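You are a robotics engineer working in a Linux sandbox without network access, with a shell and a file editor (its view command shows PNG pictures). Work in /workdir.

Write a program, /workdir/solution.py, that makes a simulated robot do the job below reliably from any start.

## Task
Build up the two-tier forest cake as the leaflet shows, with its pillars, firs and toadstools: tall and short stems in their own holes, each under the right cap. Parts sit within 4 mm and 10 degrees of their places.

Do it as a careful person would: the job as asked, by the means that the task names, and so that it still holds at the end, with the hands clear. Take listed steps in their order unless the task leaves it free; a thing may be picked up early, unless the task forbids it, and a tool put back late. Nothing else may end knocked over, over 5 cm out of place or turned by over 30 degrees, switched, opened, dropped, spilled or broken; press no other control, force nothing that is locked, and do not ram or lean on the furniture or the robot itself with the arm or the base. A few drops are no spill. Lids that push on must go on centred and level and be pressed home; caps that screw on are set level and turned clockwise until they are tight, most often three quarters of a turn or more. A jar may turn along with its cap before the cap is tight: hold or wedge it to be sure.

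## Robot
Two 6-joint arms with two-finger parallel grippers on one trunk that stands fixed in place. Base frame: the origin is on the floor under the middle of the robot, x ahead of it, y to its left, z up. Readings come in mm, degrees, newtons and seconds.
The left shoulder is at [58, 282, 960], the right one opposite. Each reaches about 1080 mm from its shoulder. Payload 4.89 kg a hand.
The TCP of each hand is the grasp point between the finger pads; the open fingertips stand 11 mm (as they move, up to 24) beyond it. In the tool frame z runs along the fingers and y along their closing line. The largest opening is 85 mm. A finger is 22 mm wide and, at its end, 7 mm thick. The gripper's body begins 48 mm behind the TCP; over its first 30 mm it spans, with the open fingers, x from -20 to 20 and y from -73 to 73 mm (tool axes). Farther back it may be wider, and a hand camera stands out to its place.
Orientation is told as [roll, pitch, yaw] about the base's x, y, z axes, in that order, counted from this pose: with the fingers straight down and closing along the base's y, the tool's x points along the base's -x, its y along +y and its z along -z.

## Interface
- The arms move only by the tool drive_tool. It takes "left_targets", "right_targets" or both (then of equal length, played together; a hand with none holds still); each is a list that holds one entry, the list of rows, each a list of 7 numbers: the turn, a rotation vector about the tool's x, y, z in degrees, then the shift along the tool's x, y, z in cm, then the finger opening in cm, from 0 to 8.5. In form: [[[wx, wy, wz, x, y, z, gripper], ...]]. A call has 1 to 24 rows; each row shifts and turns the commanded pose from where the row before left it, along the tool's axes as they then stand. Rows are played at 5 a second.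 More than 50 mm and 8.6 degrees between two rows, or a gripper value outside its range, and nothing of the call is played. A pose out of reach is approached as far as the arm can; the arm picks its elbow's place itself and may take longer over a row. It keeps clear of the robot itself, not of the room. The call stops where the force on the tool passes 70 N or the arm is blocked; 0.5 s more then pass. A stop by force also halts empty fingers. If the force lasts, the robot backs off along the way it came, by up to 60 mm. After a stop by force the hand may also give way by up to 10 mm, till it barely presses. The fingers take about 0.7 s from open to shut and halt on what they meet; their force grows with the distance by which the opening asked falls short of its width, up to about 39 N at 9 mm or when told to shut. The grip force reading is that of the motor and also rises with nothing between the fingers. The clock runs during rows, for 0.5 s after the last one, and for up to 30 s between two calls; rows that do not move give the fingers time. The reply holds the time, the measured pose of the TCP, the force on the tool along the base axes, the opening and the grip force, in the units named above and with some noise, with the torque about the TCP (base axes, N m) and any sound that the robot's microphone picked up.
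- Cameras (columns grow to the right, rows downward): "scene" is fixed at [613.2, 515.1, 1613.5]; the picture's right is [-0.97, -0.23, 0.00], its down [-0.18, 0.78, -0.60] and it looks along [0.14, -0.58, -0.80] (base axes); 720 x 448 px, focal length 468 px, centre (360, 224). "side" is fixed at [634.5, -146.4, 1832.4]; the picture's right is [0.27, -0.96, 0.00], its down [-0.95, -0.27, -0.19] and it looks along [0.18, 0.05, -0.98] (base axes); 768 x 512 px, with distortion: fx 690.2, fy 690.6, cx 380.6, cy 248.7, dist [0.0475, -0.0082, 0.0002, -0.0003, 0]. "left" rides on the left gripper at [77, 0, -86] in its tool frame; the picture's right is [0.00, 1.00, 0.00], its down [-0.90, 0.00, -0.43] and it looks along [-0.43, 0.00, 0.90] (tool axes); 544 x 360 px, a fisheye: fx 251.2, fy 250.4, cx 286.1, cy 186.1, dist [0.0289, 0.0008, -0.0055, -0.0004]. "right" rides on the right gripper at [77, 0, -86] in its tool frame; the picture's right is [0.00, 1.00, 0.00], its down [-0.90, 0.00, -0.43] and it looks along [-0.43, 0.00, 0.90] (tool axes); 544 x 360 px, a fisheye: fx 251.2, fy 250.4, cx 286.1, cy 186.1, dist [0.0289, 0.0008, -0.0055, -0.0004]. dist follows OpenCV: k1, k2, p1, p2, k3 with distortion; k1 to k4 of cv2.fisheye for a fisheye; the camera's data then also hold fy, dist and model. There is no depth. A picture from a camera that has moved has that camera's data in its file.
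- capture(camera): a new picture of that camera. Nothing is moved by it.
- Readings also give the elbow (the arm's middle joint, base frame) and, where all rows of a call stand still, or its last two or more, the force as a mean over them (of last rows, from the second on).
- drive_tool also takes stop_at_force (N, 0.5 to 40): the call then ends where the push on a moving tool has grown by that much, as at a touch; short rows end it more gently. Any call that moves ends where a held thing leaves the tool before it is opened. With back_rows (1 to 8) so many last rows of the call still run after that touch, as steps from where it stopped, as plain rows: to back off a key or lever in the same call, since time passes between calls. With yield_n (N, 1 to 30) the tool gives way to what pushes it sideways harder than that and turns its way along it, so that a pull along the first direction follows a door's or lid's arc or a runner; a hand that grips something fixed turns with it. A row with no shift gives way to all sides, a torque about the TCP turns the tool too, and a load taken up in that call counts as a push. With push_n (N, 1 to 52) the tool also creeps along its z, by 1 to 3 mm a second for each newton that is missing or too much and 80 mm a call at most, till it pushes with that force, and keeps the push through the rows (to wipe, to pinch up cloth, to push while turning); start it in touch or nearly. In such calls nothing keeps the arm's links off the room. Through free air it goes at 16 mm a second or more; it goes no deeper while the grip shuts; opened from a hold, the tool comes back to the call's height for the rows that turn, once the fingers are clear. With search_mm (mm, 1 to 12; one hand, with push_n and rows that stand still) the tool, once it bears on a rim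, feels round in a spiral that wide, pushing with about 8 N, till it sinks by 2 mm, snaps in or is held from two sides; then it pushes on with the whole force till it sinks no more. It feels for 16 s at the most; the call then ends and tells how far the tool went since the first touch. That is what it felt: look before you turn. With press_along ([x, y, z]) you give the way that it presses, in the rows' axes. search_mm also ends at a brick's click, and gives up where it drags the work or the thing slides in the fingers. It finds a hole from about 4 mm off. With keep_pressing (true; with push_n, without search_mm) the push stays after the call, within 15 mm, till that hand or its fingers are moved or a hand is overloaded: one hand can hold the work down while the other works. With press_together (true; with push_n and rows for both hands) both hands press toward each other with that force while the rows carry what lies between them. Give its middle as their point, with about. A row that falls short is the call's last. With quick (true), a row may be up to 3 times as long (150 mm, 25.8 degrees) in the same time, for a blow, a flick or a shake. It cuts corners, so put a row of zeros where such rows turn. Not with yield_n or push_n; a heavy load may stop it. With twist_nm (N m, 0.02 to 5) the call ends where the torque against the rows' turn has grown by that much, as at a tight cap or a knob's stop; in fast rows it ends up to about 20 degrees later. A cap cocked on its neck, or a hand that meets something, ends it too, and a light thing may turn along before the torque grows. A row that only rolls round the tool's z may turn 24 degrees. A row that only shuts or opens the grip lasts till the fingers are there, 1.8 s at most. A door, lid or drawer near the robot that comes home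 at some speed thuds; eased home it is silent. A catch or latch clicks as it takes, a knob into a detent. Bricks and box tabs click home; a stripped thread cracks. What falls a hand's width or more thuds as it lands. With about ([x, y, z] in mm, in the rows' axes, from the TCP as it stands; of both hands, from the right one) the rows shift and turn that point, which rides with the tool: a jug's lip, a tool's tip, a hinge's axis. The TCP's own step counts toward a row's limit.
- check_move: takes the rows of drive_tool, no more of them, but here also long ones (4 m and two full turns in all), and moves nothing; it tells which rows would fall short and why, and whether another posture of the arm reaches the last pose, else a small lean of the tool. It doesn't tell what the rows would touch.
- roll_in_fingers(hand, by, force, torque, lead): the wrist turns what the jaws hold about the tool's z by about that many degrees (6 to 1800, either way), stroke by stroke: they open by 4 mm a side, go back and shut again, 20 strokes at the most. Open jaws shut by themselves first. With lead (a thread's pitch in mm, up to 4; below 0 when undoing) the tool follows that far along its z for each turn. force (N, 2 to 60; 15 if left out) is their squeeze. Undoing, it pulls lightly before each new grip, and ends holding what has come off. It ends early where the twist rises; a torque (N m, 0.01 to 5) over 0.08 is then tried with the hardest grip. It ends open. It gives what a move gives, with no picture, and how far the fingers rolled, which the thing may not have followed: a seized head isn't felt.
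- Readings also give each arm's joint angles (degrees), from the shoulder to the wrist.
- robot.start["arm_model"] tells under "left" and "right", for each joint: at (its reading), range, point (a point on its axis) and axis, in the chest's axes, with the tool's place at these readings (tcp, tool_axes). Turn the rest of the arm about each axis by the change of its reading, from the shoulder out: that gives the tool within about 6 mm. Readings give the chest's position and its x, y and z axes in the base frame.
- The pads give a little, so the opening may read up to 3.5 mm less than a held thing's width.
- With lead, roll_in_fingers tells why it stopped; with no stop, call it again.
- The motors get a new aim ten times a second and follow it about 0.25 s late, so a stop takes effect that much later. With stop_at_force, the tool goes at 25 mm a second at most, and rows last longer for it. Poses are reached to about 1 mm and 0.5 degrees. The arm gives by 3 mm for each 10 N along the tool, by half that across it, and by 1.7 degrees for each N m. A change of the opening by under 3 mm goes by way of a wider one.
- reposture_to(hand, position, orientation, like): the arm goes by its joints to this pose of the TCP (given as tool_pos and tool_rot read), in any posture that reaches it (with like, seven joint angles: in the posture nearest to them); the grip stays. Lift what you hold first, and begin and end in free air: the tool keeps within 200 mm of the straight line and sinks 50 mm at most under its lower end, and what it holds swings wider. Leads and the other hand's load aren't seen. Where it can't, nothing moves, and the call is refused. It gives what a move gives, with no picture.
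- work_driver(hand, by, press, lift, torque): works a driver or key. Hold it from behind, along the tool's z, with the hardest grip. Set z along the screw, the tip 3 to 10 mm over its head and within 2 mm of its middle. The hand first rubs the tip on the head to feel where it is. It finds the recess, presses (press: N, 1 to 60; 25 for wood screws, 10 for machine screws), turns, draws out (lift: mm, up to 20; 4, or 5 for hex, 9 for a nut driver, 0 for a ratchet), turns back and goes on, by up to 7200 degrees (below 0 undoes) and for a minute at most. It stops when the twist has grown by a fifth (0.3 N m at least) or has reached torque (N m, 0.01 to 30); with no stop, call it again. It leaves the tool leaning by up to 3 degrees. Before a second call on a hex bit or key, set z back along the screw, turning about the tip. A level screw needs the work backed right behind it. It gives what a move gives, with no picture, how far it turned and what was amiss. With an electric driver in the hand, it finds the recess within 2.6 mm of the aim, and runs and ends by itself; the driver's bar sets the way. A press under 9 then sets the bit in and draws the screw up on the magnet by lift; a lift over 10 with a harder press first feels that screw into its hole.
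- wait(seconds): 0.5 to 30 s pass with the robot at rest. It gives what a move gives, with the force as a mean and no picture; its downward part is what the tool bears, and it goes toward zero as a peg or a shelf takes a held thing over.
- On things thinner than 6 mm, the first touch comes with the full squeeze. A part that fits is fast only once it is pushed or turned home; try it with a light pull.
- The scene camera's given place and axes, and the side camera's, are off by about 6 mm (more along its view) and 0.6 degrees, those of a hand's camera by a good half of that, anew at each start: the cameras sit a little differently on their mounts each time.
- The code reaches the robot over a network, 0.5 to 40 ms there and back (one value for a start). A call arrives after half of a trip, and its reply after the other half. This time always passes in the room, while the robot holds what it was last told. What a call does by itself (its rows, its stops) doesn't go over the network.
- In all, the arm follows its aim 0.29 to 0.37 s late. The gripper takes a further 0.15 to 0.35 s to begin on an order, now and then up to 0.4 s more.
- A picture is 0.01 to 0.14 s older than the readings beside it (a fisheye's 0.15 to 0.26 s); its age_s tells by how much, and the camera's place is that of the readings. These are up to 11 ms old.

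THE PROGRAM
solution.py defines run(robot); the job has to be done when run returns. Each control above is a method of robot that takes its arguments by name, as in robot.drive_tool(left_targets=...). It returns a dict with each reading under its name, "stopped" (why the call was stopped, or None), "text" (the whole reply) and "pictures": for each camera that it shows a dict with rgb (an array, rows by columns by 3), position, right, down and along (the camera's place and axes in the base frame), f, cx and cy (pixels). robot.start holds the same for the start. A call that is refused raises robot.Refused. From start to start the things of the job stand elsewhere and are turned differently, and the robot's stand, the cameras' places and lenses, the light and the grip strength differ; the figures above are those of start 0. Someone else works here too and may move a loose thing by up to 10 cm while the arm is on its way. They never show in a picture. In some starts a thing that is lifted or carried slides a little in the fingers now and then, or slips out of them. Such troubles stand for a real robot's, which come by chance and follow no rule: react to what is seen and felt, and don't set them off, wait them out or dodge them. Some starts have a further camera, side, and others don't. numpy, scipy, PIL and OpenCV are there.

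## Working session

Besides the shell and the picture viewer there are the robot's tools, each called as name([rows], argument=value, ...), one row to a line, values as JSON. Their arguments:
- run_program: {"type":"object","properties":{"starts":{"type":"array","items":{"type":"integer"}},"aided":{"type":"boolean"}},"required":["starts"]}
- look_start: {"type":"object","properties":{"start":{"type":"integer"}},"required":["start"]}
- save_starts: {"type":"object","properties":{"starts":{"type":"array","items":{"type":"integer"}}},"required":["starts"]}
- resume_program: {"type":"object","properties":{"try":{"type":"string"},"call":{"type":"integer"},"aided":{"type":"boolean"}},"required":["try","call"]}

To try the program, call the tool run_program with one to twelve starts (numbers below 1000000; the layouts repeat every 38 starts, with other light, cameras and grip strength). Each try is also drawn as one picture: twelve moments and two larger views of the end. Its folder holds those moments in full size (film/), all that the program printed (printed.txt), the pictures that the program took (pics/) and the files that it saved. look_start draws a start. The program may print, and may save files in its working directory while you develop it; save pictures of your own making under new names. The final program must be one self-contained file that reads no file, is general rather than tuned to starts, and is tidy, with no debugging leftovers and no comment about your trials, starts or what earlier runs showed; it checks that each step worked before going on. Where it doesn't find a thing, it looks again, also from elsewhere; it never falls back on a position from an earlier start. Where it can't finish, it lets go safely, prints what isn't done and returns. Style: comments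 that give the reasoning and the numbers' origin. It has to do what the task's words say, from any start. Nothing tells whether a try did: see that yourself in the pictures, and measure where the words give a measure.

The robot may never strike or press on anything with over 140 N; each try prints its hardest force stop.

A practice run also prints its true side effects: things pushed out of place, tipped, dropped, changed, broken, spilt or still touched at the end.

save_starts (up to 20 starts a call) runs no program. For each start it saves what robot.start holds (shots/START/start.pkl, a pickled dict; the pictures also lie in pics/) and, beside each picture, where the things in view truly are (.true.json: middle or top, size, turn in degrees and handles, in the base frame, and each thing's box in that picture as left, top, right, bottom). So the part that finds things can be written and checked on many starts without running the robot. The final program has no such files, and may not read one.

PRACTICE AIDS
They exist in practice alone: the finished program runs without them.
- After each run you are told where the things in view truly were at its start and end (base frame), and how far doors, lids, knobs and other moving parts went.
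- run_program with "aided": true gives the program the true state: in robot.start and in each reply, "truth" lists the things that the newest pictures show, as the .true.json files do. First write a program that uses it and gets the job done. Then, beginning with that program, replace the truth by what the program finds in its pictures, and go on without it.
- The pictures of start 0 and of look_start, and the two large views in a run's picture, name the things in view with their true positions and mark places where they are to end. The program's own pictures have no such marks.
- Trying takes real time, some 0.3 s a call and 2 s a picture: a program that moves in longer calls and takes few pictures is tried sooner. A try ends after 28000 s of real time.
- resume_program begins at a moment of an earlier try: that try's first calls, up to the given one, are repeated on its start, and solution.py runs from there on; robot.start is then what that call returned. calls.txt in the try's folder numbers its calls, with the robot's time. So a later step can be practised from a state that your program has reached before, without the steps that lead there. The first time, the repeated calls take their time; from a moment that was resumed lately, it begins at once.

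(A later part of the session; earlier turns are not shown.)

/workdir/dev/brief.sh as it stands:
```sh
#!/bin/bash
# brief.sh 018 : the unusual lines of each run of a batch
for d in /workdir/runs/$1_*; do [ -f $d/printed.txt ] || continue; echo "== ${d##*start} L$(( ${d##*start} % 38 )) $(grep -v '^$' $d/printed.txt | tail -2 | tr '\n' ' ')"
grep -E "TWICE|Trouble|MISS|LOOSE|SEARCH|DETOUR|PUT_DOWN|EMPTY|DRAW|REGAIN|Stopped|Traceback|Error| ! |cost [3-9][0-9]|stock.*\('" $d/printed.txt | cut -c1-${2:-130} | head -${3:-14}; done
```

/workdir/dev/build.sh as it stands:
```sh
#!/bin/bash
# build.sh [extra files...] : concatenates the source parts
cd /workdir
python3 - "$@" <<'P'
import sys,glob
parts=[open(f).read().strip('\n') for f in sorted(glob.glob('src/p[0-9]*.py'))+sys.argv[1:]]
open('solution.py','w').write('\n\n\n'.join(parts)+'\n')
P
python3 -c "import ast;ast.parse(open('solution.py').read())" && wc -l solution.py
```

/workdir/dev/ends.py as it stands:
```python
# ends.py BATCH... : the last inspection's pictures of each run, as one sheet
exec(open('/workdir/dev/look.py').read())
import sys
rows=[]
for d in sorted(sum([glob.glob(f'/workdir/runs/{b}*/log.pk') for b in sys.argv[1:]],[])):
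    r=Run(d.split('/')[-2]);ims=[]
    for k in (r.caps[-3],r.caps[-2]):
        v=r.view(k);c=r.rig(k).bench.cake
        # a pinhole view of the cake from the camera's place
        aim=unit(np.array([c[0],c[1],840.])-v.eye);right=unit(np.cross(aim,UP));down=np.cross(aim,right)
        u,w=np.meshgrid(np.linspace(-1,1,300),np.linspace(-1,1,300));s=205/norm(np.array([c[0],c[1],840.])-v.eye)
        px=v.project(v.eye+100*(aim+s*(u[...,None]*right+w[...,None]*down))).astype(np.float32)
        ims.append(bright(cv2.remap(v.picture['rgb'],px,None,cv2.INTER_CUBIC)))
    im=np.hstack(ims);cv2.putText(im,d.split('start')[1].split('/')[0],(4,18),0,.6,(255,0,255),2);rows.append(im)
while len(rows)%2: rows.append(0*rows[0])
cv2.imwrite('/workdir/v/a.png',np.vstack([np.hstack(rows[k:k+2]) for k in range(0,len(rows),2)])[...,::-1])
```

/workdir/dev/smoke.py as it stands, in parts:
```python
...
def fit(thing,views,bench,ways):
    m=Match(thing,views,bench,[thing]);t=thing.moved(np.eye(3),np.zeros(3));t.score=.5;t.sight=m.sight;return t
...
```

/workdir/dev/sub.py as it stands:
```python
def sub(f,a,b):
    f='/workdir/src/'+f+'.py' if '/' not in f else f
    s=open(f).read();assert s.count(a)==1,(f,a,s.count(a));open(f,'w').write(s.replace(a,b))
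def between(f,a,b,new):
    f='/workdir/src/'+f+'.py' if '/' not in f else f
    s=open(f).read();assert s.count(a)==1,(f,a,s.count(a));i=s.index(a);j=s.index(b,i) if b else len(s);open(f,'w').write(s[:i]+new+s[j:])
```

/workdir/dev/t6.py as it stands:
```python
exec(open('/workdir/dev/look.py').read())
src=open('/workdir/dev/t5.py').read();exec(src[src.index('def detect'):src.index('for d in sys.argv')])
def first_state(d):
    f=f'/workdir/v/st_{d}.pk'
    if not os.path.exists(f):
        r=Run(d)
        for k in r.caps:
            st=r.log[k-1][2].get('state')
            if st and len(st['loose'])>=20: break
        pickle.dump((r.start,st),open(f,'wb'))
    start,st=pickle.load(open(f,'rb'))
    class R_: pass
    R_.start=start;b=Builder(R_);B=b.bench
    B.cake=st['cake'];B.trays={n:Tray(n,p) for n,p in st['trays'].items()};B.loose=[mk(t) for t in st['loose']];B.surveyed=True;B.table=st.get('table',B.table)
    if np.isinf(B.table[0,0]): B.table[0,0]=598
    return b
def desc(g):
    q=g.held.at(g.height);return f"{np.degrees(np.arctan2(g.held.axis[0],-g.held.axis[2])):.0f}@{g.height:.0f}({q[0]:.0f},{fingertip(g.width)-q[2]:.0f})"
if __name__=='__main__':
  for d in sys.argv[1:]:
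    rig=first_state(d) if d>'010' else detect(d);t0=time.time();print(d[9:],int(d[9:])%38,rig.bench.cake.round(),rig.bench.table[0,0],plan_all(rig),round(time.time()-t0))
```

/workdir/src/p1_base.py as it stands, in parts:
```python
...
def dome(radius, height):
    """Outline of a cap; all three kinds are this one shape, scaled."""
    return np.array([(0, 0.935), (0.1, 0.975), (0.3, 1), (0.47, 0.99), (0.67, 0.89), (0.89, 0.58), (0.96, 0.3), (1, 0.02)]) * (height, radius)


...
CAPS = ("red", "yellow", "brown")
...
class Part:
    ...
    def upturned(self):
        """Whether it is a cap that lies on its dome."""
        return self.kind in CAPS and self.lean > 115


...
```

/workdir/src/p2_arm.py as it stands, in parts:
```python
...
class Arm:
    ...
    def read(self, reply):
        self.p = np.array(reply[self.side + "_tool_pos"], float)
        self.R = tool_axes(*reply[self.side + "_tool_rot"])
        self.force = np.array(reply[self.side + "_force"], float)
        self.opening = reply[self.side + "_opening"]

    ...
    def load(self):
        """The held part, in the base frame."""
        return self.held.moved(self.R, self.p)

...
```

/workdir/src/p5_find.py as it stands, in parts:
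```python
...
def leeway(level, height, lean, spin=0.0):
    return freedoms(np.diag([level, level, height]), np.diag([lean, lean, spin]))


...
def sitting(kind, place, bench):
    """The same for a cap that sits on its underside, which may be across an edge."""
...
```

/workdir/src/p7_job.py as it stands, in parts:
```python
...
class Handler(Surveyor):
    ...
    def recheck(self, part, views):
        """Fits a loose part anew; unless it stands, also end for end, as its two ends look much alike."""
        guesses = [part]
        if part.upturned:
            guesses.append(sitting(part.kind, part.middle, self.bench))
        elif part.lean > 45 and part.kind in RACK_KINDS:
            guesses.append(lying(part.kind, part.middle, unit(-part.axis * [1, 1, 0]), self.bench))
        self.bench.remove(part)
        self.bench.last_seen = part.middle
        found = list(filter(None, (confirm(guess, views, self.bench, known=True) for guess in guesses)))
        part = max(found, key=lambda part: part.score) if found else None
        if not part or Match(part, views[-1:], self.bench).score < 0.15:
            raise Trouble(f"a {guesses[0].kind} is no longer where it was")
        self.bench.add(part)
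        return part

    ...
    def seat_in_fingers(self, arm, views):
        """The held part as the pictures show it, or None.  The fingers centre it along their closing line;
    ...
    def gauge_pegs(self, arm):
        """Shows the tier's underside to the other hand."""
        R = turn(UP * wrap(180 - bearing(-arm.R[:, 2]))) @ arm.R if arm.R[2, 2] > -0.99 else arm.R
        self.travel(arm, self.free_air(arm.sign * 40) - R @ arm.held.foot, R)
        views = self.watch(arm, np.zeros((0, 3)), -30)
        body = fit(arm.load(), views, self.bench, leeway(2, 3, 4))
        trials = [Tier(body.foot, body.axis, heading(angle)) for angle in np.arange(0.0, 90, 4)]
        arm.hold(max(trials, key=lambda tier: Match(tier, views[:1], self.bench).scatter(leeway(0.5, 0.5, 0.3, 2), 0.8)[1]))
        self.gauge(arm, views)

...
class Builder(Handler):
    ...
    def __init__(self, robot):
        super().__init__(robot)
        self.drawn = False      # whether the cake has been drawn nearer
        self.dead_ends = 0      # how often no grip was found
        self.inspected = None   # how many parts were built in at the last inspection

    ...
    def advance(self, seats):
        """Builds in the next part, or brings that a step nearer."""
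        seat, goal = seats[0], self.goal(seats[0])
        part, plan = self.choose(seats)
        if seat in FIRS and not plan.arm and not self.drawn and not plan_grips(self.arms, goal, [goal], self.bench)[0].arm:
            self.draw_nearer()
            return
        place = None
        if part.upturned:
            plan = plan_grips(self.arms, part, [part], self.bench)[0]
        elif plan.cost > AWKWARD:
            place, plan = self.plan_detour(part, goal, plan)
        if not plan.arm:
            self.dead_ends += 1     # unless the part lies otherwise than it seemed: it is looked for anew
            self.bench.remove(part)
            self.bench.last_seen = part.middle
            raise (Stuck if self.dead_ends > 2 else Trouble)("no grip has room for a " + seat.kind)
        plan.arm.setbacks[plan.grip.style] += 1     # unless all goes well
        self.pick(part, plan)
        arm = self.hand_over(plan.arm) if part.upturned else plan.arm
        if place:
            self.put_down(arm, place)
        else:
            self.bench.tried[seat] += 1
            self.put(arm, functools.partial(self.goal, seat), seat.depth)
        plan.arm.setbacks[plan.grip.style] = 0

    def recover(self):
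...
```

View /workdir/v/a.png

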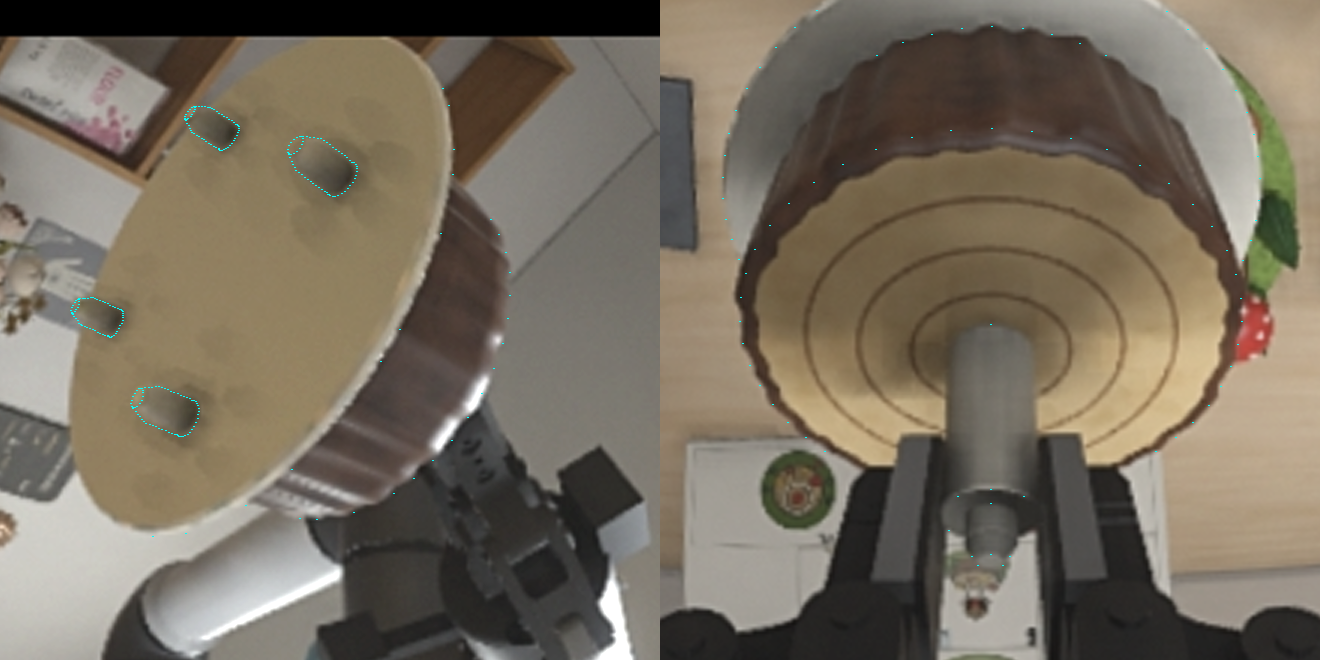

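```bash
cd /workdir && cat > dev/e.py <<'E'
exec(open('/workdir/dev/sub.py').read())
sub('p7_job','''        body = fit(arm.load(), views, self.bench, leeway(2, 3, 4))
''','''        body = fit(self.seat_in_fingers(arm, views) or arm.load(), views, self.bench, leeway(2, 3, 4))
''')
sub('p7_job','''        if part.upturned:
            guesses.append(sitting(part.kind, part.middle, self.bench))
        elif part.lean > 45''','''        if part.lean > 45''')
sub('p1_base','''lies on its dome."""
        return self.kind in CAPS and self.lean > 115''','''lies on its dome; one that lies on its rim leans by about 90 degrees."""
        return self.kind in CAPS and self.lean > 103''')
sub('p7_job','''        plan.arm.setbacks[plan.grip.style] = 0
''','''        plan.arm.setbacks[plan.grip.style] = self.dead_ends = 0
''')
sub('p7_job','# how often no grip was found','# how often in a row no grip was found')
E
python3 dev/e.py; cp -r src src_v6; dev/build.sh dev/rec.py; cat dev/smoke.py | head -40; timeout 500 python3 dev/smoke.py 020_start209 2>&1 | tail -12; nproc; uptime; df -h /workdir | tail -1
```

```text
2207 solution.py
__name__='x';exec(open('/workdir/dev/t6.py').read());exec(open('/workdir/dev/fake.py').read())
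class F2(Fake):
    def capture(s,camera):
        p,R=s.pose[camera];pic=dict(s.start['pictures'][camera]);A=R@CAMERA_AXES
        pic.update(position=p+R@CAMERA,right=A[:,0],down=A[:,1],along=A[:,2]);s.pics=getattr(s,'pics',0)+1
        return dict(s.state,stopped=None,text='',pictures={camera:pic})
    def drive_tool(s,**kw):
        r=Fake.drive_tool(s,**kw)
        for a in('left','right'):
            if r[a+'_opening']==0: r[a+'_opening']=s.width
        return r
_fit=fit
def fit(thing,views,bench,ways):
    m=Match(thing,views,bench,[thing]);t=thing.moved(np.eye(3),np.zeros(3));t.score=.5;t.sight=m.sight;return t
def confirm(part,views,bench,known=False):
    t=fit(part,views,bench,None);return t
_M=Match
class Match(_M):
    def __init__(s,*a): _M.__init__(s,*a);s.score=.5
def relocate(pose,holes,views,bench): return pose,3
for d in sys.argv[1:]:
    rig=first_state(d) if d>'010' else detect(d);f=F2(int(d.split('start')[1])%38);b=Builder(f);b.bench=rig.bench
    for a in b.arms: a.tint=np.array([5.,5,5])
    b.survey=b.check_cake=lambda:None
    pk=b.grasp
    def grasp(part,plan): f.width=plan.grip.width;plan.cost>20 and print(part.kind,plan.arm.side[0],desc(plan.grip),round(plan.cost),end=' | ');return pk(part,plan)
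    b.grasp=grasp;b.regain_cake=lambda s:print('REGAIN')
    def sight_holes(view,pose,holes,search):
        P=[(m,on_table(pose,m)) for m,_ in holes];P=[(m,q) for m,q in P if all(norm((p.foot-q)[:2])>9 for p in b.bench.loose) and q[0]<pose[0]+50];print('VACANT',len(P));return [m for m,_ in P],[q for _,q in P]
    colour_map=lambda v,n,p:np.ones(len(p))
    try: b.build()
    except Stuck as e: print('STUCK',e)
    print(d,f.n,f.rows,f.pics)
short r -10@24(-4,7) 20 | short r 60@26(6,5) 28 | fir l -50@28(0,7) 29 | fir r -50@58(-8,4) 30 | fir r -10@58(0,5) 27 | 020_start209 518 2875 130
2
 23:25:53 up 11:03,  0 users,  load average: 0.82, 0.29, 0.17
/dev/vda        252G  5.1G   77G   7% /
```

run_program(starts=[247,258,251,243,265,229,257,260,261,256])

```text
start 247: the program ran to its end; ended at 1400 s after 916 calls; force stops 0; side effects: none; picture: runs/026_start247/film.png
truly, at the start (base frame, mm): forest cake middle [826.0, -122.0, 780.0], turned 4.0 degrees; cake pillar middle [888.0, 237.0, 801.0], turned -91.0 degrees; cake pillar middle [887.0, 187.0, 801.0], turned -91.0 degrees; cake pillar middle [886.0, 137.0, 801.0], turned -91.0 degrees; cake pillar middle [886.0, 87.0, 801.0], turned -91.0 degrees; small cake tier middle [926.0, -434.0, 791.0], turned -170.0 degrees; tall toadstool stem middle [787.0, 188.0, 788.0], turned -91.0 degrees; red toadstool cap middle [758.0, -372.0, 758.0], turned -37.0 degrees; short toadstool stem middle [757.0, 290.0, 761.0], turned -7.0 degrees; yellow toadstool cap middle [693.0, -448.0, 759.0], turned -90.0 degrees; short toadstool stem middle [680.0, 100.0, 747.0], turned 85.0 degrees; brown toadstool cap middle [762.0, -512.0, 758.0], turned -90.0 degrees; tall toadstool stem middle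 [786.0, 88.0, 788.0], turned -91.0 degrees; yellow toadstool cap middle [686.0, -498.0, 759.0], turned 21.0 degrees; short toadstool stem middle [700.0, 166.0, 761.0], turned 129.0 degrees; brown toadstool cap middle [676.0, -394.0, 758.0], turned 89.0 degrees
truly, at the end (base frame, mm): forest cake middle [826.0, -122.0, 780.0], turned 4.0 degrees; cake pillar middle [793.0, -66.0, 815.0], turned -98.0 degrees; cake pillar middle [797.0, -122.0, 815.0], turned -136.0 degrees; cake pillar middle [850.0, -63.0, 815.0], turned -61.0 degrees; cake pillar middle [854.0, -118.0, 815.0], turned -83.0 degrees; small cake tier middle [823.0, -91.0, 912.0], turned -176.0 degrees; tall toadstool stem middle [755.0, -160.0, 841.0], turned -61.0 degrees; red toadstool cap middle [755.0, -160.0, 876.0], turned -38.0 degrees; short toadstool stem middle [801.0, -198.0, 830.0], turned -167.0 degrees; yellow toadstool cap middle [801.0, -198.0, 854.0], turned -89.0 degrees; short toadstool stem middle [751.0, -226.0, 765.0], turned -8.0 degrees; brown toadstool cap middle [861.0, -196.0, 853.0], turned -120.0 degrees; tall toadstool stem middle [902.0, -150.0, 841.0], turned -46.0 degrees; yellow toadstool cap middle [902.0, -150.0, 877.0], turned 126.0 degrees; short toadstool stem middle [862.0, -195.0, 830.0], turned 92.0 degrees; brown toadstool cap middle [751.0, -225.0, 788.0], turned 132.0 degrees

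start 258: the program ran to its end; ended at 1421 s after 918 calls; force stops 0; side effects: none; picture: runs/026_start258/film.png
truly, at the start (base frame, mm): forest cake middle [873.0, -128.0, 780.0], turned -93.0 degrees; cake pillar middle [948.0, 230.0, 801.0], turned -90.0 degrees; cake pillar middle [948.0, 180.0, 801.0], turned -90.0 degrees; cake pillar middle [948.0, 130.0, 801.0], turned -90.0 degrees; cake pillar middle [948.0, 80.0, 801.0], turned -90.0 degrees; small cake tier middle [949.0, -393.0, 791.0], turned 35.0 degrees; tall toadstool stem middle [848.0, 180.0, 788.0], turned -90.0 degrees; red toadstool cap middle [794.0, -338.0, 758.0], turned -90.0 degrees; short toadstool stem middle [781.0, 278.0, 761.0], turned 70.0 degrees; yellow toadstool cap middle [726.0, -402.0, 759.0], turned -90.0 degrees; short toadstool stem middle [798.0, 80.0, 777.0], turned -90.0 degrees; brown toadstool cap middle [794.0, -466.0, 758.0], turned -90.0 degrees; tall toadstool stem middle [848.0, 80.0, 788.0], turned -90.0 degrees; yellow toadstool cap middle [829.0, -544.0, 751.0], turned -81.0 degrees; short toadstool stem middle [764.0, 155.0, 761.0], turned 135.0 degrees; brown toadstool cap middle [726.0, -338.0, 758.0], turned -90.0 degrees
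truly, at the end (base frame, mm): forest cake middle [873.0, -128.0, 780.0], turned -93.0 degrees; cake pillar middle [876.0, -100.0, 815.0], turned -135.0 degrees; cake pillar middle [873.0, -156.0, 815.0], turned -145.0 degrees; cake pillar middle [932.0, -102.0, 815.0], turned -128.0 degrees; cake pillar middle [930.0, -159.0, 815.0], turned -135.0 degrees; small cake tier middle [903.0, -128.0, 912.0], turned 87.0 degrees; tall toadstool stem middle [843.0, -53.0, 841.0], turned -105.0 degrees; red toadstool cap middle [903.0, -128.0, 965.0], turned -135.0 degrees; short toadstool stem middle [778.0, -42.0, 765.0], turned -55.0 degrees; yellow toadstool cap middle [799.0, -95.0, 854.0], turned -112.0 degrees; short toadstool stem middle [797.0, -155.0, 830.0], turned -83.0 degrees; brown toadstool cap middle [778.0, -42.0, 788.0], turned -45.0 degrees; tall toadstool stem middle [836.0, -200.0, 841.0], turned -82.0 degrees; yellow toadstool cap middle [836.0, -201.0, 877.0], turned -82.0 degrees; short toadstool stem middle [799.0, -95.0, 830.0], turned -128.0 degrees; brown toadstool cap middle [796.0, -154.0, 853.0], turned -67.0 degrees

start 251: the program ran to its end; ended at 1546 s after 1003 calls; force stops 0; side effects: none; picture: runs/026_start251/film.png
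truly, at the start (base frame, mm): forest cake middle [824.0, -94.0, 780.0], turned 4.0 degrees; cake pillar middle [931.0, 269.0, 801.0], turned -86.0 degrees; cake pillar middle [934.0, 219.0, 801.0], turned -86.0 degrees; cake pillar middle [937.0, 169.0, 801.0], turned -86.0 degrees; cake pillar middle [940.0, 119.0, 801.0], turned -86.0 degrees; small cake tier middle [957.0, -372.0, 791.0], turned -79.0 degrees; tall toadstool stem middle [834.0, 213.0, 788.0], turned -86.0 degrees; red toadstool cap middle [729.0, -310.0, 758.0], turned -71.0 degrees; short toadstool stem middle [762.0, 355.0, 761.0], turned 30.0 degrees; yellow toadstool cap middle [686.0, -393.0, 759.0], turned -71.0 degrees; short toadstool stem middle [790.0, 110.0, 777.0], turned -86.0 degrees; brown toadstool cap middle [771.0, -431.0, 758.0], turned -71.0 degrees; tall toadstool stem middle [840.0, 113.0, 788.0], turned -86.0 degrees; yellow toadstool cap middle [726.0, -472.0, 759.0], turned 12.0 degrees; short toadstool stem middle [710.0, 183.0, 761.0], turned -95.0 degrees; brown toadstool cap middle [665.0, -332.0, 758.0], turned -71.0 degrees
truly, at the end (base frame, mm): forest cake middle [789.0, -93.0, 780.0], turned 5.0 degrees; cake pillar middle [755.0, -38.0, 815.0], turned -115.0 degrees; cake pillar middle [812.0, -33.0, 815.0], turned -71.0 degrees; cake pillar middle [817.0, -88.0, 815.0], turned -108.0 degrees; cake pillar middle [762.0, -93.0, 815.0], turned -141.0 degrees; small cake tier middle [786.0, -62.0, 912.0], turned -85.0 degrees; tall toadstool stem middle [719.0, -132.0, 841.0], turned -78.0 degrees; red toadstool cap middle [786.0, -62.0, 965.0], turned -10.0 degrees; short toadstool stem middle [766.0, -170.0, 830.0], turned 63.0 degrees; yellow toadstool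 cap middle [766.0, -169.0, 854.0], turned -17.0 degrees; short toadstool stem middle [827.0, -164.0, 830.0], turned -94.0 degrees; brown toadstool cap middle [717.0, -197.0, 788.0], turned 51.0 degrees; tall toadstool stem middle [866.0, -118.0, 841.0], turned -41.0 degrees; yellow toadstool cap middle [865.0, -118.0, 877.0], turned 114.0 degrees; short toadstool stem middle [717.0, -197.0, 765.0], turned -119.0 degrees; brown toadstool cap middle [827.0, -164.0, 853.0], turned -3.0 degrees

start 243: the program ran to its end; ended at 1546 s after 979 calls; force stops 0; side effects: none; picture: runs/026_start243/film.png
truly, at the start (base frame, mm): forest cake middle [814.0, 20.0, 780.0], turned 8.0 degrees; cake pillar middle [911.0, 381.0, 801.0], turned -89.0 degrees; cake pillar middle [912.0, 331.0, 801.0], turned -89.0 degrees; cake pillar middle [912.0, 281.0, 801.0], turned -89.0 degrees; cake pillar middle [913.0, 231.0, 801.0], turned -89.0 degrees; small cake tier middle [870.0, -247.0, 791.0], turned -76.0 degrees; tall toadstool stem middle [812.0, 330.0, 788.0], turned -89.0 degrees; red toadstool cap middle [742.0, -254.0, 758.0], turned -99.0 degrees; short toadstool stem middle [708.0, 400.0, 761.0], turned -102.0 degrees; yellow toadstool cap middle [665.0, -307.0, 759.0], turned -99.0 degrees; short toadstool stem middle [763.0, 229.0, 777.0], turned -89.0 degrees; brown toadstool cap middle [722.0, -380.0, 758.0], turned -99.0 degrees; tall toadstool stem middle [813.0, 230.0, 788.0], turned -89.0 degrees; yellow toadstool cap middle [655.0, -370.0, 759.0], turned -99.0 degrees; short toadstool stem middle [708.0, 265.0, 747.0], turned -88.0 degrees; brown toadstool cap middle [637.0, -232.0, 756.0], turned -106.0 degrees
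truly, at the end (base frame, mm): forest cake middle [780.0, 21.0, 780.0], turned 10.0 degrees; cake pillar middle [797.0, 82.0, 815.0], turned -87.0 degrees; cake pillar middle [807.0, 26.0, 815.0], turned -89.0 degrees; cake pillar middle [742.0, 73.0, 815.0], turned -88.0 degrees; cake pillar middle [752.0, 18.0, 815.0], turned -23.0 degrees; small cake tier middle [774.0, 50.0, 912.0], turned 11.0 degrees; tall toadstool stem middle [713.0, -24.0, 841.0], turned -169.0 degrees; red toadstool cap middle [713.0, -24.0, 876.0], turned -97.0 degrees; short toadstool stem middle [716.0, -90.0, 765.0], turned 154.0 degrees; yellow toadstool cap middle [763.0, -58.0, 854.0], turned -36.0 degrees; short toadstool stem middle [763.0, -58.0, 830.0], turned -155.0 degrees; brown toadstool cap middle [821.0, -48.0, 853.0], turned 0.0 degrees; tall toadstool stem middle [858.0, 0.0, 841.0], turned -117.0 degrees; yellow toadstool cap middle [857.0, 0.0, 877.0], turned 21.0 degrees; short toadstool stem middle [822.0, -48.0, 830.0], turned 165.0 degrees; brown toadstool cap middle [716.0, -90.0, 788.0], turned 148.0 degrees

start 265: the program ran to its end; ended at 1614 s after 1045 calls; force stops 0; side effects: none; picture: runs/026_start265/film.png
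truly, at the start (base frame, mm): forest cake middle [852.0, -35.0, 780.0], turned -171.0 degrees; cake pillar middle [922.0, 330.0, 801.0], turned -89.0 degrees; cake pillar middle [922.0, 280.0, 801.0], turned -89.0 degrees; cake pillar middle [923.0, 230.0, 801.0], turned -89.0 degrees; cake pillar middle [923.0, 180.0, 801.0], turned -89.0 degrees; small cake tier middle [895.0, -326.0, 791.0], turned 80.0 degrees; tall toadstool stem middle [822.0, 279.0, 788.0], turned -89.0 degrees; red toadstool cap middle [757.0, -256.0, 758.0], turned -90.0 degrees; short toadstool stem middle [772.0, 328.0, 777.0], turned -89.0 degrees; yellow toadstool cap middle [689.0, -320.0, 759.0], turned -90.0 degrees; short toadstool stem middle [773.0, 178.0, 777.0], turned -89.0 degrees; brown toadstool cap middle [757.0, -384.0, 758.0], turned -90.0 degrees; tall toadstool stem middle [823.0, 179.0, 788.0], turned -89.0 degrees; yellow toadstool cap middle [791.0, -455.0, 751.0], turned 57.0 degrees; short toadstool stem middle [705.0, 249.0, 761.0], turned 17.0 degrees; brown toadstool cap middle [689.0, -256.0, 758.0], turned -90.0 degrees
truly, at the end (base frame, mm): forest cake middle [818.0, -35.0, 780.0], turned -171.0 degrees; cake pillar middle [800.0, -97.0, 815.0], turned -127.0 degrees; cake pillar middle [847.0, -32.0, 815.0], turned -100.0 degrees; cake pillar middle [792.0, -42.0, 815.0], turned -83.0 degrees; cake pillar middle [855.0, -88.0, 815.0], turned -149.0 degrees; small cake tier middle [823.0, -64.0, 912.0], turned 11.0 degrees; tall toadstool stem middle [741.0, -15.0, 841.0], turned -119.0 degrees; red toadstool cap middle [823.0, -63.0, 965.0], turned -113.0 degrees; short toadstool stem middle [837.0, 44.0, 830.0], turned -67.0 degrees; yellow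 toadstool cap middle [837.0, 43.0, 854.0], turned 15.0 degrees; short toadstool stem middle [777.0, 34.0, 830.0], turned -78.0 degrees; brown toadstool cap middle [777.0, 34.0, 853.0], turned 46.0 degrees; tall toadstool stem middle [886.0, 10.0, 841.0], turned -149.0 degrees; yellow toadstool cap middle [740.0, -14.0, 877.0], turned 69.0 degrees; short toadstool stem middle [883.0, 75.0, 765.0], turned 57.0 degrees; brown toadstool cap middle [883.0, 75.0, 788.0], turned -129.0 degrees

start 229: the program ran to its end; ended at 1572 s after 1031 calls; force stops 0; side effects: none; picture: runs/026_start229/film.png
truly, at the start (base frame, mm): forest cake middle [813.0, 15.0, 780.0], turned -90.0 degrees; cake pillar middle [983.0, 358.0, 801.0], turned -114.0 degrees; cake pillar middle [963.0, 312.0, 801.0], turned -114.0 degrees; cake pillar middle [943.0, 266.0, 801.0], turned -114.0 degrees; cake pillar middle [923.0, 220.0, 801.0], turned -114.0 degrees; small cake tier middle [971.0, -255.0, 791.0], turned 32.0 degrees; tall toadstool stem middle [872.0, 352.0, 788.0], turned -114.0 degrees; red toadstool cap middle [795.0, -211.0, 758.0], turned -107.0 degrees; short toadstool stem middle [857.0, 451.0, 761.0], turned -45.0 degrees; yellow toadstool cap middle [712.0, -253.0, 759.0], turned -107.0 degrees; short toadstool stem middle [750.0, 289.0, 761.0], turned -28.0 degrees; brown toadstool cap middle [758.0, -334.0, 758.0], turned -107.0 degrees; tall toadstool stem middle [795.0, 233.0, 772.0], turned -158.0 degrees; yellow toadstool cap middle [693.0, -314.0, 759.0], turned -107.0 degrees; short toadstool stem middle [706.0, 291.0, 761.0], turned 27.0 degrees; brown toadstool cap middle [730.0, -192.0, 758.0], turned -107.0 degrees
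truly, at the end (base frame, mm): forest cake middle [813.0, 15.0, 780.0], turned -90.0 degrees; cake pillar middle [871.0, -14.0, 815.0], turned -105.0 degrees; cake pillar middle [872.0, 43.0, 815.0], turned -113.0 degrees; cake pillar middle [815.0, 43.0, 815.0], turned -137.0 degrees; cake pillar middle [816.0, -13.0, 815.0], turned -166.0 degrees; small cake tier middle [843.0, 15.0, 912.0], turned 91.0 degrees; tall toadstool stem middle [779.0, -59.0, 841.0], turned 147.0 degrees; red toadstool cap middle [779.0, 88.0, 876.0], turned -24.0 degrees; short toadstool stem middle [714.0, 97.0, 765.0], turned -147.0 degrees; yellow toadstool cap middle [737.0, 46.0, 854.0], turned 58.0 degrees; short toadstool stem middle [737.0, 45.0, 830.0], turned -63.0 degrees; brown toadstool cap middle [714.0, 97.0, 788.0], turned -47.0 degrees; tall toadstool stem middle [779.0, 89.0, 841.0], turned -173.0 degrees; yellow toadstool cap middle [779.0, -59.0, 877.0], turned -46.0 degrees; short toadstool stem middle [738.0, -15.0, 830.0], turned 88.0 degrees; brown toadstool cap middle [737.0, -14.0, 853.0], turned -114.0 degrees

start 257: the program ran to its end; ended at 1349 s after 877 calls; force stops 0; side effects: none; picture: runs/026_start257/film.png
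truly, at the start (base frame, mm): forest cake middle [810.0, -96.0, 780.0], turned -90.0 degrees; cake pillar middle [943.0, 256.0, 801.0], turned -106.0 degrees; cake pillar middle [930.0, 208.0, 801.0], turned -106.0 degrees; cake pillar middle [916.0, 159.0, 801.0], turned -106.0 degrees; cake pillar middle [902.0, 111.0, 801.0], turned -106.0 degrees; small cake tier middle [933.0, -338.0, 791.0], turned -90.0 degrees; tall toadstool stem middle [833.0, 235.0, 788.0], turned -106.0 degrees; red toadstool cap middle [798.0, -332.0, 758.0], turned -100.0 degrees; short toadstool stem middle [772.0, 369.0, 761.0], turned -151.0 degrees; yellow toadstool cap middle [720.0, -383.0, 759.0], turned -100.0 degrees; short toadstool stem middle [708.0, 177.0, 747.0], turned -107.0 degrees; brown toadstool cap middle [765.0, -451.0, 758.0], turned -90.0 degrees; tall toadstool stem middle [806.0, 139.0, 788.0], turned -106.0 degrees; yellow toadstool cap middle [709.0, -446.0, 759.0], turned -100.0 degrees; short toadstool stem middle [772.0, 200.0, 777.0], turned -106.0 degrees; brown toadstool cap middle [731.0, -320.0, 758.0], turned -100.0 degrees
truly, at the end (base frame, mm): forest cake middle [810.0, -96.0, 780.0], turned -90.0 degrees; cake pillar middle [813.0, -124.0, 815.0], turned -128.0 degrees; cake pillar middle [812.0, -68.0, 815.0], turned -151.0 degrees; cake pillar middle [868.0, -68.0, 815.0], turned 172.0 degrees; cake pillar middle [868.0, -125.0, 815.0], turned -114.0 degrees; small cake tier middle [841.0, -96.0, 912.0], turned -90.0 degrees; tall toadstool stem middle [778.0, -22.0, 841.0], turned -144.0 degrees; red toadstool cap middle [842.0, -96.0, 965.0], turned -118.0 degrees; short toadstool stem middle [713.0, -13.0, 765.0], turned 119.0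 degrees; yellow toadstool cap middle [736.0, -65.0, 854.0], turned -95.0 degrees; short toadstool stem middle [736.0, -126.0, 830.0], turned 156.0 degrees; brown toadstool cap middle [737.0, -126.0, 853.0], turned -15.0 degrees; tall toadstool stem middle [778.0, -169.0, 841.0], turned -77.0 degrees; yellow toadstool cap middle [778.0, -170.0, 877.0], turned -57.0 degrees; short toadstool stem middle [736.0, -65.0, 830.0], turned -135.0 degrees; brown toadstool cap middle [714.0, -13.0, 788.0], turned -37.0 degrees

start 260: the program ran to its end; ended at 1363 s after 917 calls; force stops 0; side effects: none; picture: runs/026_start260/film.png
truly, at the start (base frame, mm): forest cake middle [824.0, -71.0, 780.0], turned -92.0 degrees; cake pillar middle [938.0, 283.0, 801.0], turned -89.0 degrees; cake pillar middle [939.0, 234.0, 801.0], turned -89.0 degrees; cake pillar middle [940.0, 184.0, 801.0], turned -89.0 degrees; cake pillar middle [941.0, 134.0, 801.0], turned -89.0 degrees; small cake tier middle [979.0, -346.0, 791.0], turned -83.0 degrees; tall toadstool stem middle [839.0, 232.0, 788.0], turned -89.0 degrees; red toadstool cap middle [793.0, -366.0, 758.0], turned -105.0 degrees; short toadstool stem middle [743.0, 357.0, 761.0], turned -8.0 degrees; yellow toadstool cap middle [711.0, -410.0, 759.0], turned -105.0 degrees; short toadstool stem middle [791.0, 131.0, 777.0], turned -89.0 degrees; brown toadstool cap middle [760.0, -489.0, 758.0], turned -105.0 degrees; tall toadstool stem middle [841.0, 132.0, 788.0], turned -89.0 degrees; yellow toadstool cap middle [695.0, -472.0, 759.0], turned -105.0 degrees; short toadstool stem middle [733.0, 200.0, 747.0], turned 80.0 degrees; brown toadstool cap middle [688.0, -337.0, 755.0],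 turned 97.0 degrees
truly, at the end (base frame, mm): forest cake middle [824.0, -71.0, 780.0], turned -92.0 degrees; cake pillar middle [881.0, -101.0, 815.0], turned -118.0 degrees; cake pillar middle [883.0, -45.0, 815.0], turned -90.0 degrees; cake pillar middle [827.0, -43.0, 815.0], turned -112.0 degrees; cake pillar middle [826.0, -98.0, 815.0], turned -177.0 degrees; small cake tier middle [855.0, -72.0, 912.0], turned -92.0 degrees; tall toadstool stem middle [794.0, 5.0, 841.0], turned -127.0 degrees; red toadstool cap middle [856.0, -72.0, 965.0], turned -127.0 degrees; short toadstool stem middle [730.0, 15.0, 765.0], turned -107.0 degrees; yellow toadstool cap middle [789.0, -144.0, 877.0], turned -53.0 degrees; short toadstool stem middle [751.0, -38.0, 830.0], turned -116.0 degrees; brown toadstool cap middle [748.0, -99.0, 853.0], turned -67.0 degrees; tall toadstool stem middle [789.0, -144.0, 841.0], turned -67.0 degrees; yellow toadstool cap middle [751.0, -38.0, 854.0], turned -30.0 degrees; short toadstool stem middle [748.0, -99.0, 830.0], turned 27.0 degrees; brown toadstool cap middle [730.0, 15.0, 788.0], turned -104.0 degrees

start 261: the program ran to its end; ended at 1395 s after 935 calls; force stops 0; side effects: none; picture: runs/026_start261/film.png
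truly, at the start (base frame, mm): forest cake middle [813.0, -77.0, 780.0], turned -88.0 degrees; cake pillar middle [894.0, 313.0, 801.0], turned -89.0 degrees; cake pillar middle [895.0, 263.0, 801.0], turned -89.0 degrees; cake pillar middle [895.0, 213.0, 801.0], turned -89.0 degrees; cake pillar middle [896.0, 163.0, 801.0], turned -89.0 degrees; small cake tier middle [894.0, -386.0, 791.0], turned -86.0 degrees; tall toadstool stem middle [795.0, 261.0, 788.0], turned -89.0 degrees; red toadstool cap middle [757.0, -276.0, 758.0], turned -114.0 degrees; short toadstool stem middle [685.0, 319.0, 761.0], turned -60.0 degrees; yellow toadstool cap middle [696.0, -365.0, 759.0], turned -94.0 degrees; short toadstool stem middle [746.0, 160.0, 777.0], turned -89.0 degrees; brown toadstool cap middle [780.0, -461.0, 758.0], turned 81.0 degrees; tall toadstool stem middle [796.0, 161.0, 788.0], turned -89.0 degrees; yellow toadstool cap middle [704.0, -502.0, 751.0], turned -170.0 degrees; short toadstool stem middle [745.0, 210.0, 777.0], turned -89.0 degrees; brown toadstool cap middle [665.0, -294.0, 757.0], turned 72.0 degrees
truly, at the end (base frame, mm): forest cake middle [813.0, -77.0, 780.0], turned -88.0 degrees; cake pillar middle [873.0, -103.0, 815.0], turned -119.0 degrees; cake pillar middle [870.0, -48.0, 815.0], turned -89.0 degrees; cake pillar middle [814.0, -50.0, 815.0], turned -119.0 degrees; cake pillar middle [816.0, -105.0, 815.0], turned -179.0 degrees; small cake tier middle [844.0, -76.0, 912.0], turned -88.0 degrees; tall toadstool stem middle [778.0, -4.0, 841.0], turned -111.0 degrees; red toadstool cap middle [778.0, -4.0, 876.0], turned -77.0 degrees; short toadstool stem middle [713.0, 1.0, 765.0], turned -173.0 degrees; yellow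 toadstool cap middle [784.0, -153.0, 877.0], turned -49.0 degrees; short toadstool stem middle [740.0, -110.0, 830.0], turned -111.0 degrees; brown toadstool cap middle [740.0, -110.0, 853.0], turned 75.0 degrees; tall toadstool stem middle [783.0, -153.0, 841.0], turned -75.0 degrees; yellow toadstool cap middle [737.0, -50.0, 854.0], turned -138.0 degrees; short toadstool stem middle [737.0, -50.0, 830.0], turned -133.0 degrees; brown toadstool cap middle [713.0, 0.0, 788.0], turned -143.0 degrees

start 256: the program ran to its end; ended at 1331 s after 912 calls; force stops 0; side effects: none; picture: runs/026_start256/film.png
truly, at the start (base frame, mm): forest cake middle [895.0, -54.0, 780.0], turned -88.0 degrees; cake pillar middle [987.0, 322.0, 801.0], turned -92.0 degrees; cake pillar middle [986.0, 272.0, 801.0], turned -92.0 degrees; cake pillar middle [984.0, 222.0, 801.0], turned -92.0 degrees; cake pillar middle [983.0, 172.0, 801.0], turned -92.0 degrees; small cake tier middle [949.0, -317.0, 791.0], turned -124.0 degrees; tall toadstool stem middle [886.0, 275.0, 788.0], turned -92.0 degrees; red toadstool cap middle [807.0, -284.0, 758.0], turned -104.0 degrees; short toadstool stem middle [769.0, 384.0, 761.0], turned 24.0 degrees; yellow toadstool cap middle [725.0, -329.0, 759.0], turned -104.0 degrees; short toadstool stem middle [833.0, 176.0, 777.0], turned -92.0 degrees; brown toadstool cap middle [775.0, -408.0, 758.0], turned -104.0 degrees; tall toadstool stem middle [888.0, 138.0, 772.0], turned 132.0 degrees; yellow toadstool cap middle [702.0, -432.0, 756.0], turned -177.0 degrees; short toadstool stem middle [754.0, 198.0, 761.0], turned -66.0 degrees; brown toadstool cap middle [741.0, -267.0, 758.0], turned -104.0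 degrees
truly, at the end (base frame, mm): forest cake middle [895.0, -54.0, 780.0], turned -88.0 degrees; cake pillar middle [897.0, -83.0, 815.0], turned -114.0 degrees; cake pillar middle [895.0, -26.0, 815.0], turned -106.0 degrees; cake pillar middle [952.0, -24.0, 815.0], turned -152.0 degrees; cake pillar middle [954.0, -81.0, 815.0], turned -159.0 degrees; small cake tier middle [925.0, -54.0, 912.0], turned -89.0 degrees; tall toadstool stem middle [865.0, -129.0, 841.0], turned -77.0 degrees; red toadstool cap middle [925.0, -54.0, 965.0], turned -142.0 degrees; short toadstool stem middle [821.0, -87.0, 830.0], turned -98.0 degrees; yellow toadstool cap middle [819.0, -26.0, 854.0], turned -127.0 degrees; short toadstool stem middle [819.0, -27.0, 830.0], turned -121.0 degrees; brown toadstool cap middle [822.0, -87.0, 853.0], turned -52.0 degrees; tall toadstool stem middle [859.0, 19.0, 841.0], turned 117.0 degrees; yellow toadstool cap middle [865.0, -129.0, 877.0], turned -102.0 degrees; short toadstool stem middle [794.0, 25.0, 765.0], turned -39.0 degrees; brown toadstool cap middle [795.0, 24.0, 788.0], turned -23.0 degrees
```

```bash
cd /workdir; dev/brief.sh 026 140 14; python3 dev/ends.py 026
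```

```text
== 229 L1 The cake is built. calls 1031 pics 174 cpu 142 MB 291 
[  96   163]   lower MISS (0, 0) short 65.4 off [1.7 0.4] force [ 0.1  0.2 -1. ]
Trouble: a red is no longer where it was
[ 565   817] SEARCH
[ 685  1010]   lower MISS (0, 0) short 14.5 off [0.1 0.2] force [ 0.2 -1.2 -0.1]
[ 791  1160] PLAN_DETOUR
[ 801  1179] PICK fir [961 415 760] lean 101 sc 0.54 l tilt 80@28 (6,5) cost 36
[ 819  1214] PUT_DOWN
[ 829  1230]   left d [-1.7  2.9  0.3] lean 101.3 sc 0.62 LOOSE
[ 829  1230] PLAN_DETOUR
[ 855  1280] PUT_DOWN
[ 878  1310]   left d [1.2 0.  0. ] lean 0.1 sc 0.58 LOOSE
== 243 L15 The cake is built. calls 979 pics 169 cpu 161 MB 289 
[ 289   430] PLAN_DETOUR
[ 315   480] PUT_DOWN
[ 324   490]   left d [ 1.8  1.4 -0. ] lean 95.0 sc 0.43 LOOSE
[ 710  1067] PLAN_DETOUR
[ 737  1138] PUT_DOWN
[ 759  1163]   left d [-0.1 -0.1 -0. ] lean 0.1 sc 0.52 LOOSE
[ 759  1163] PICK fir [763 231 756] lean 0 sc 0.52 r tilt 50@58 (6,5) cost 30
[ 801  1235] DRAW_NEARER
[ 822  1271] REGAIN_CAKE
== 247 L19 The cake is built. calls 916 pics 154 cpu 124 MB 284 
[  95   164]   lower MISS (0, 0) short 65.7 off [-1.1 -0.1] force [ 0.3 -0.2  0.2]
[ 262   420]   lower MISS (0, 0) short 14.1 off [-0.1  1.1] force [-1.4 -0.7 -0.2]
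[ 720  1087] PICK fir [835 139 756] lean 0 sc 0.48 r tilt -50@58 (-8,4) cost 30
== 251 L23 The cake is built. calls 1003 pics 169 cpu 160 MB 283 
[ 606   874]   ! ['stopped in row 5 (right hand): the held thing left the tool; the commanded pose is now the measured one']
Trouble: the right arm did not get to its goal: stopped in row 5 (right hand): the held thing left the tool; the commanded pose is now the m
[ 609   881] EMPTY
Trouble: the yellow has slipped out of the fingers
[ 610   882] SEARCH
[ 773  1142] DRAW_NEARER
[ 792  1177] REGAIN_CAKE
[ 804  1201] PLAN_DETOUR
[ 829  1274] PUT_DOWN
[ 850  1297]   left d [0.  0.2 0. ] lean 0.1 sc 0.51 LOOSE
== 256 L28 The cake is built. calls 912 pics 152 cpu 109 MB 291 
[ 772  1103]   lower MISS (0, 0) short 14.5 off [0.3 1.5] force [-1.7 -0.3 -0.4]
== 257 L29 The cake is built. calls 877 pics 152 cpu 109 MB 288 
[ 286   432] PLAN_DETOUR
[ 296   450] PICK short [728 173 750] lean 95 sc 0.33 r tilt -60@26 (-6,5) cost 31
== 258 L30 The cake is built. calls 918 pics 160 cpu 109 MB 287 
Trouble: a tier is no longer where it was
[ 790  1188] SEARCH
== 260 L32 The cake is built. calls 917 pics 158 cpu 116 MB 290 
[ 289   416] PLAN_DETOUR
[ 300   437] PICK short [755 202 750] lean 95 sc 0.33 r tilt -60@26 (-6,5) cost 30
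[ 583   841]   ! ['stopped in row 7 (right hand): the held thing left the tool; the commanded pose is now the measured one']
Trouble: the right arm did not get to its goal: stopped in row 7 (right hand): the held thing left the tool; the commanded pose is now the m
[ 586   847] EMPTY
Trouble: the yellow has slipped out of the fingers
[ 587   848] SEARCH
== 261 L33 The cake is built. calls 935 pics 161 cpu 117 MB 288 
[ 324   468]   lower MISS (0, 0) short 15.0 off [-0.6 -0.9] force [ 0.6 -0.5 -0.7]
Trouble: the fingers met something on their way to the brown
[ 522   746] SEARCH
Trouble: the red lies otherwise than it seemed, and needs another grip
== 265 L37 The cake is built. calls 1045 pics 179 cpu 188 MB 291 
[ 251   373]   lower MISS (0, 0) short 15.2 off [0.8 0.3] force [-0.5  0.2 -0.3]
[ 433   610] PLAN_DETOUR
[ 457   655] PUT_DOWN
[ 466   666]   left d [-0.4  0.4 -0.1] lean 0.2 sc 0.76 LOOSE
Trouble: a yellow is no longer where it was
[ 633   905] SEARCH
[ 678   970] DRAW_NEARER
[ 698  1012] REGAIN_CAKE
[ 710  1036] PLAN_DETOUR
[ 735  1105] PUT_DOWN
[ 757  1132]   left d [0.6 0.2 0. ] lean 0.2 sc 0.44 LOOSE
[ 801  1206] PLAN_DETOUR
[ 812  1235] PICK fir [873 180 756] lean 0 sc 0.48 l tilt -50@58 (-8,4) cost 39
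```

```bash
cd /workdir; cat dev/ends.py; python3 dev/ends.py 026
```

```text
# ends.py BATCH... : the last inspection's pictures of each run, as one sheet
exec(open('/workdir/dev/look.py').read())
import sys
rows=[]
for d in sorted(sum([glob.glob(f'/workdir/runs/{b}*/log.pk') for b in sys.argv[1:]],[])):
    r=Run(d.split('/')[-2]);ims=[]
    for k in (r.caps[-3],r.caps[-2]):
        v=r.view(k);c=r.rig(k).bench.cake
        # a pinhole view of the cake from the camera's place
        aim=unit(np.array([c[0],c[1],840.])-v.eye);right=unit(np.cross(aim,UP));down=np.cross(aim,right)
        u,w=np.meshgrid(np.linspace(-1,1,300),np.linspace(-1,1,300));s=205/norm(np.array([c[0],c[1],840.])-v.eye)
        px=v.project(v.eye+100*(aim+s*(u[...,None]*right+w[...,None]*down))).astype(np.float32)
        ims.append(bright(cv2.remap(v.picture['rgb'],px,None,cv2.INTER_CUBIC)))
    im=np.hstack(ims);cv2.putText(im,d.split('start')[1].split('/')[0],(4,18),0,.6,(255,0,255),2);rows.append(im)
while len(rows)%2: rows.append(0*rows[0])
cv2.imwrite('/workdir/v/a.png',np.vstack([np.hstack(rows[k:k+2]) for k in range(0,len(rows),2)])[...,::-1])
```

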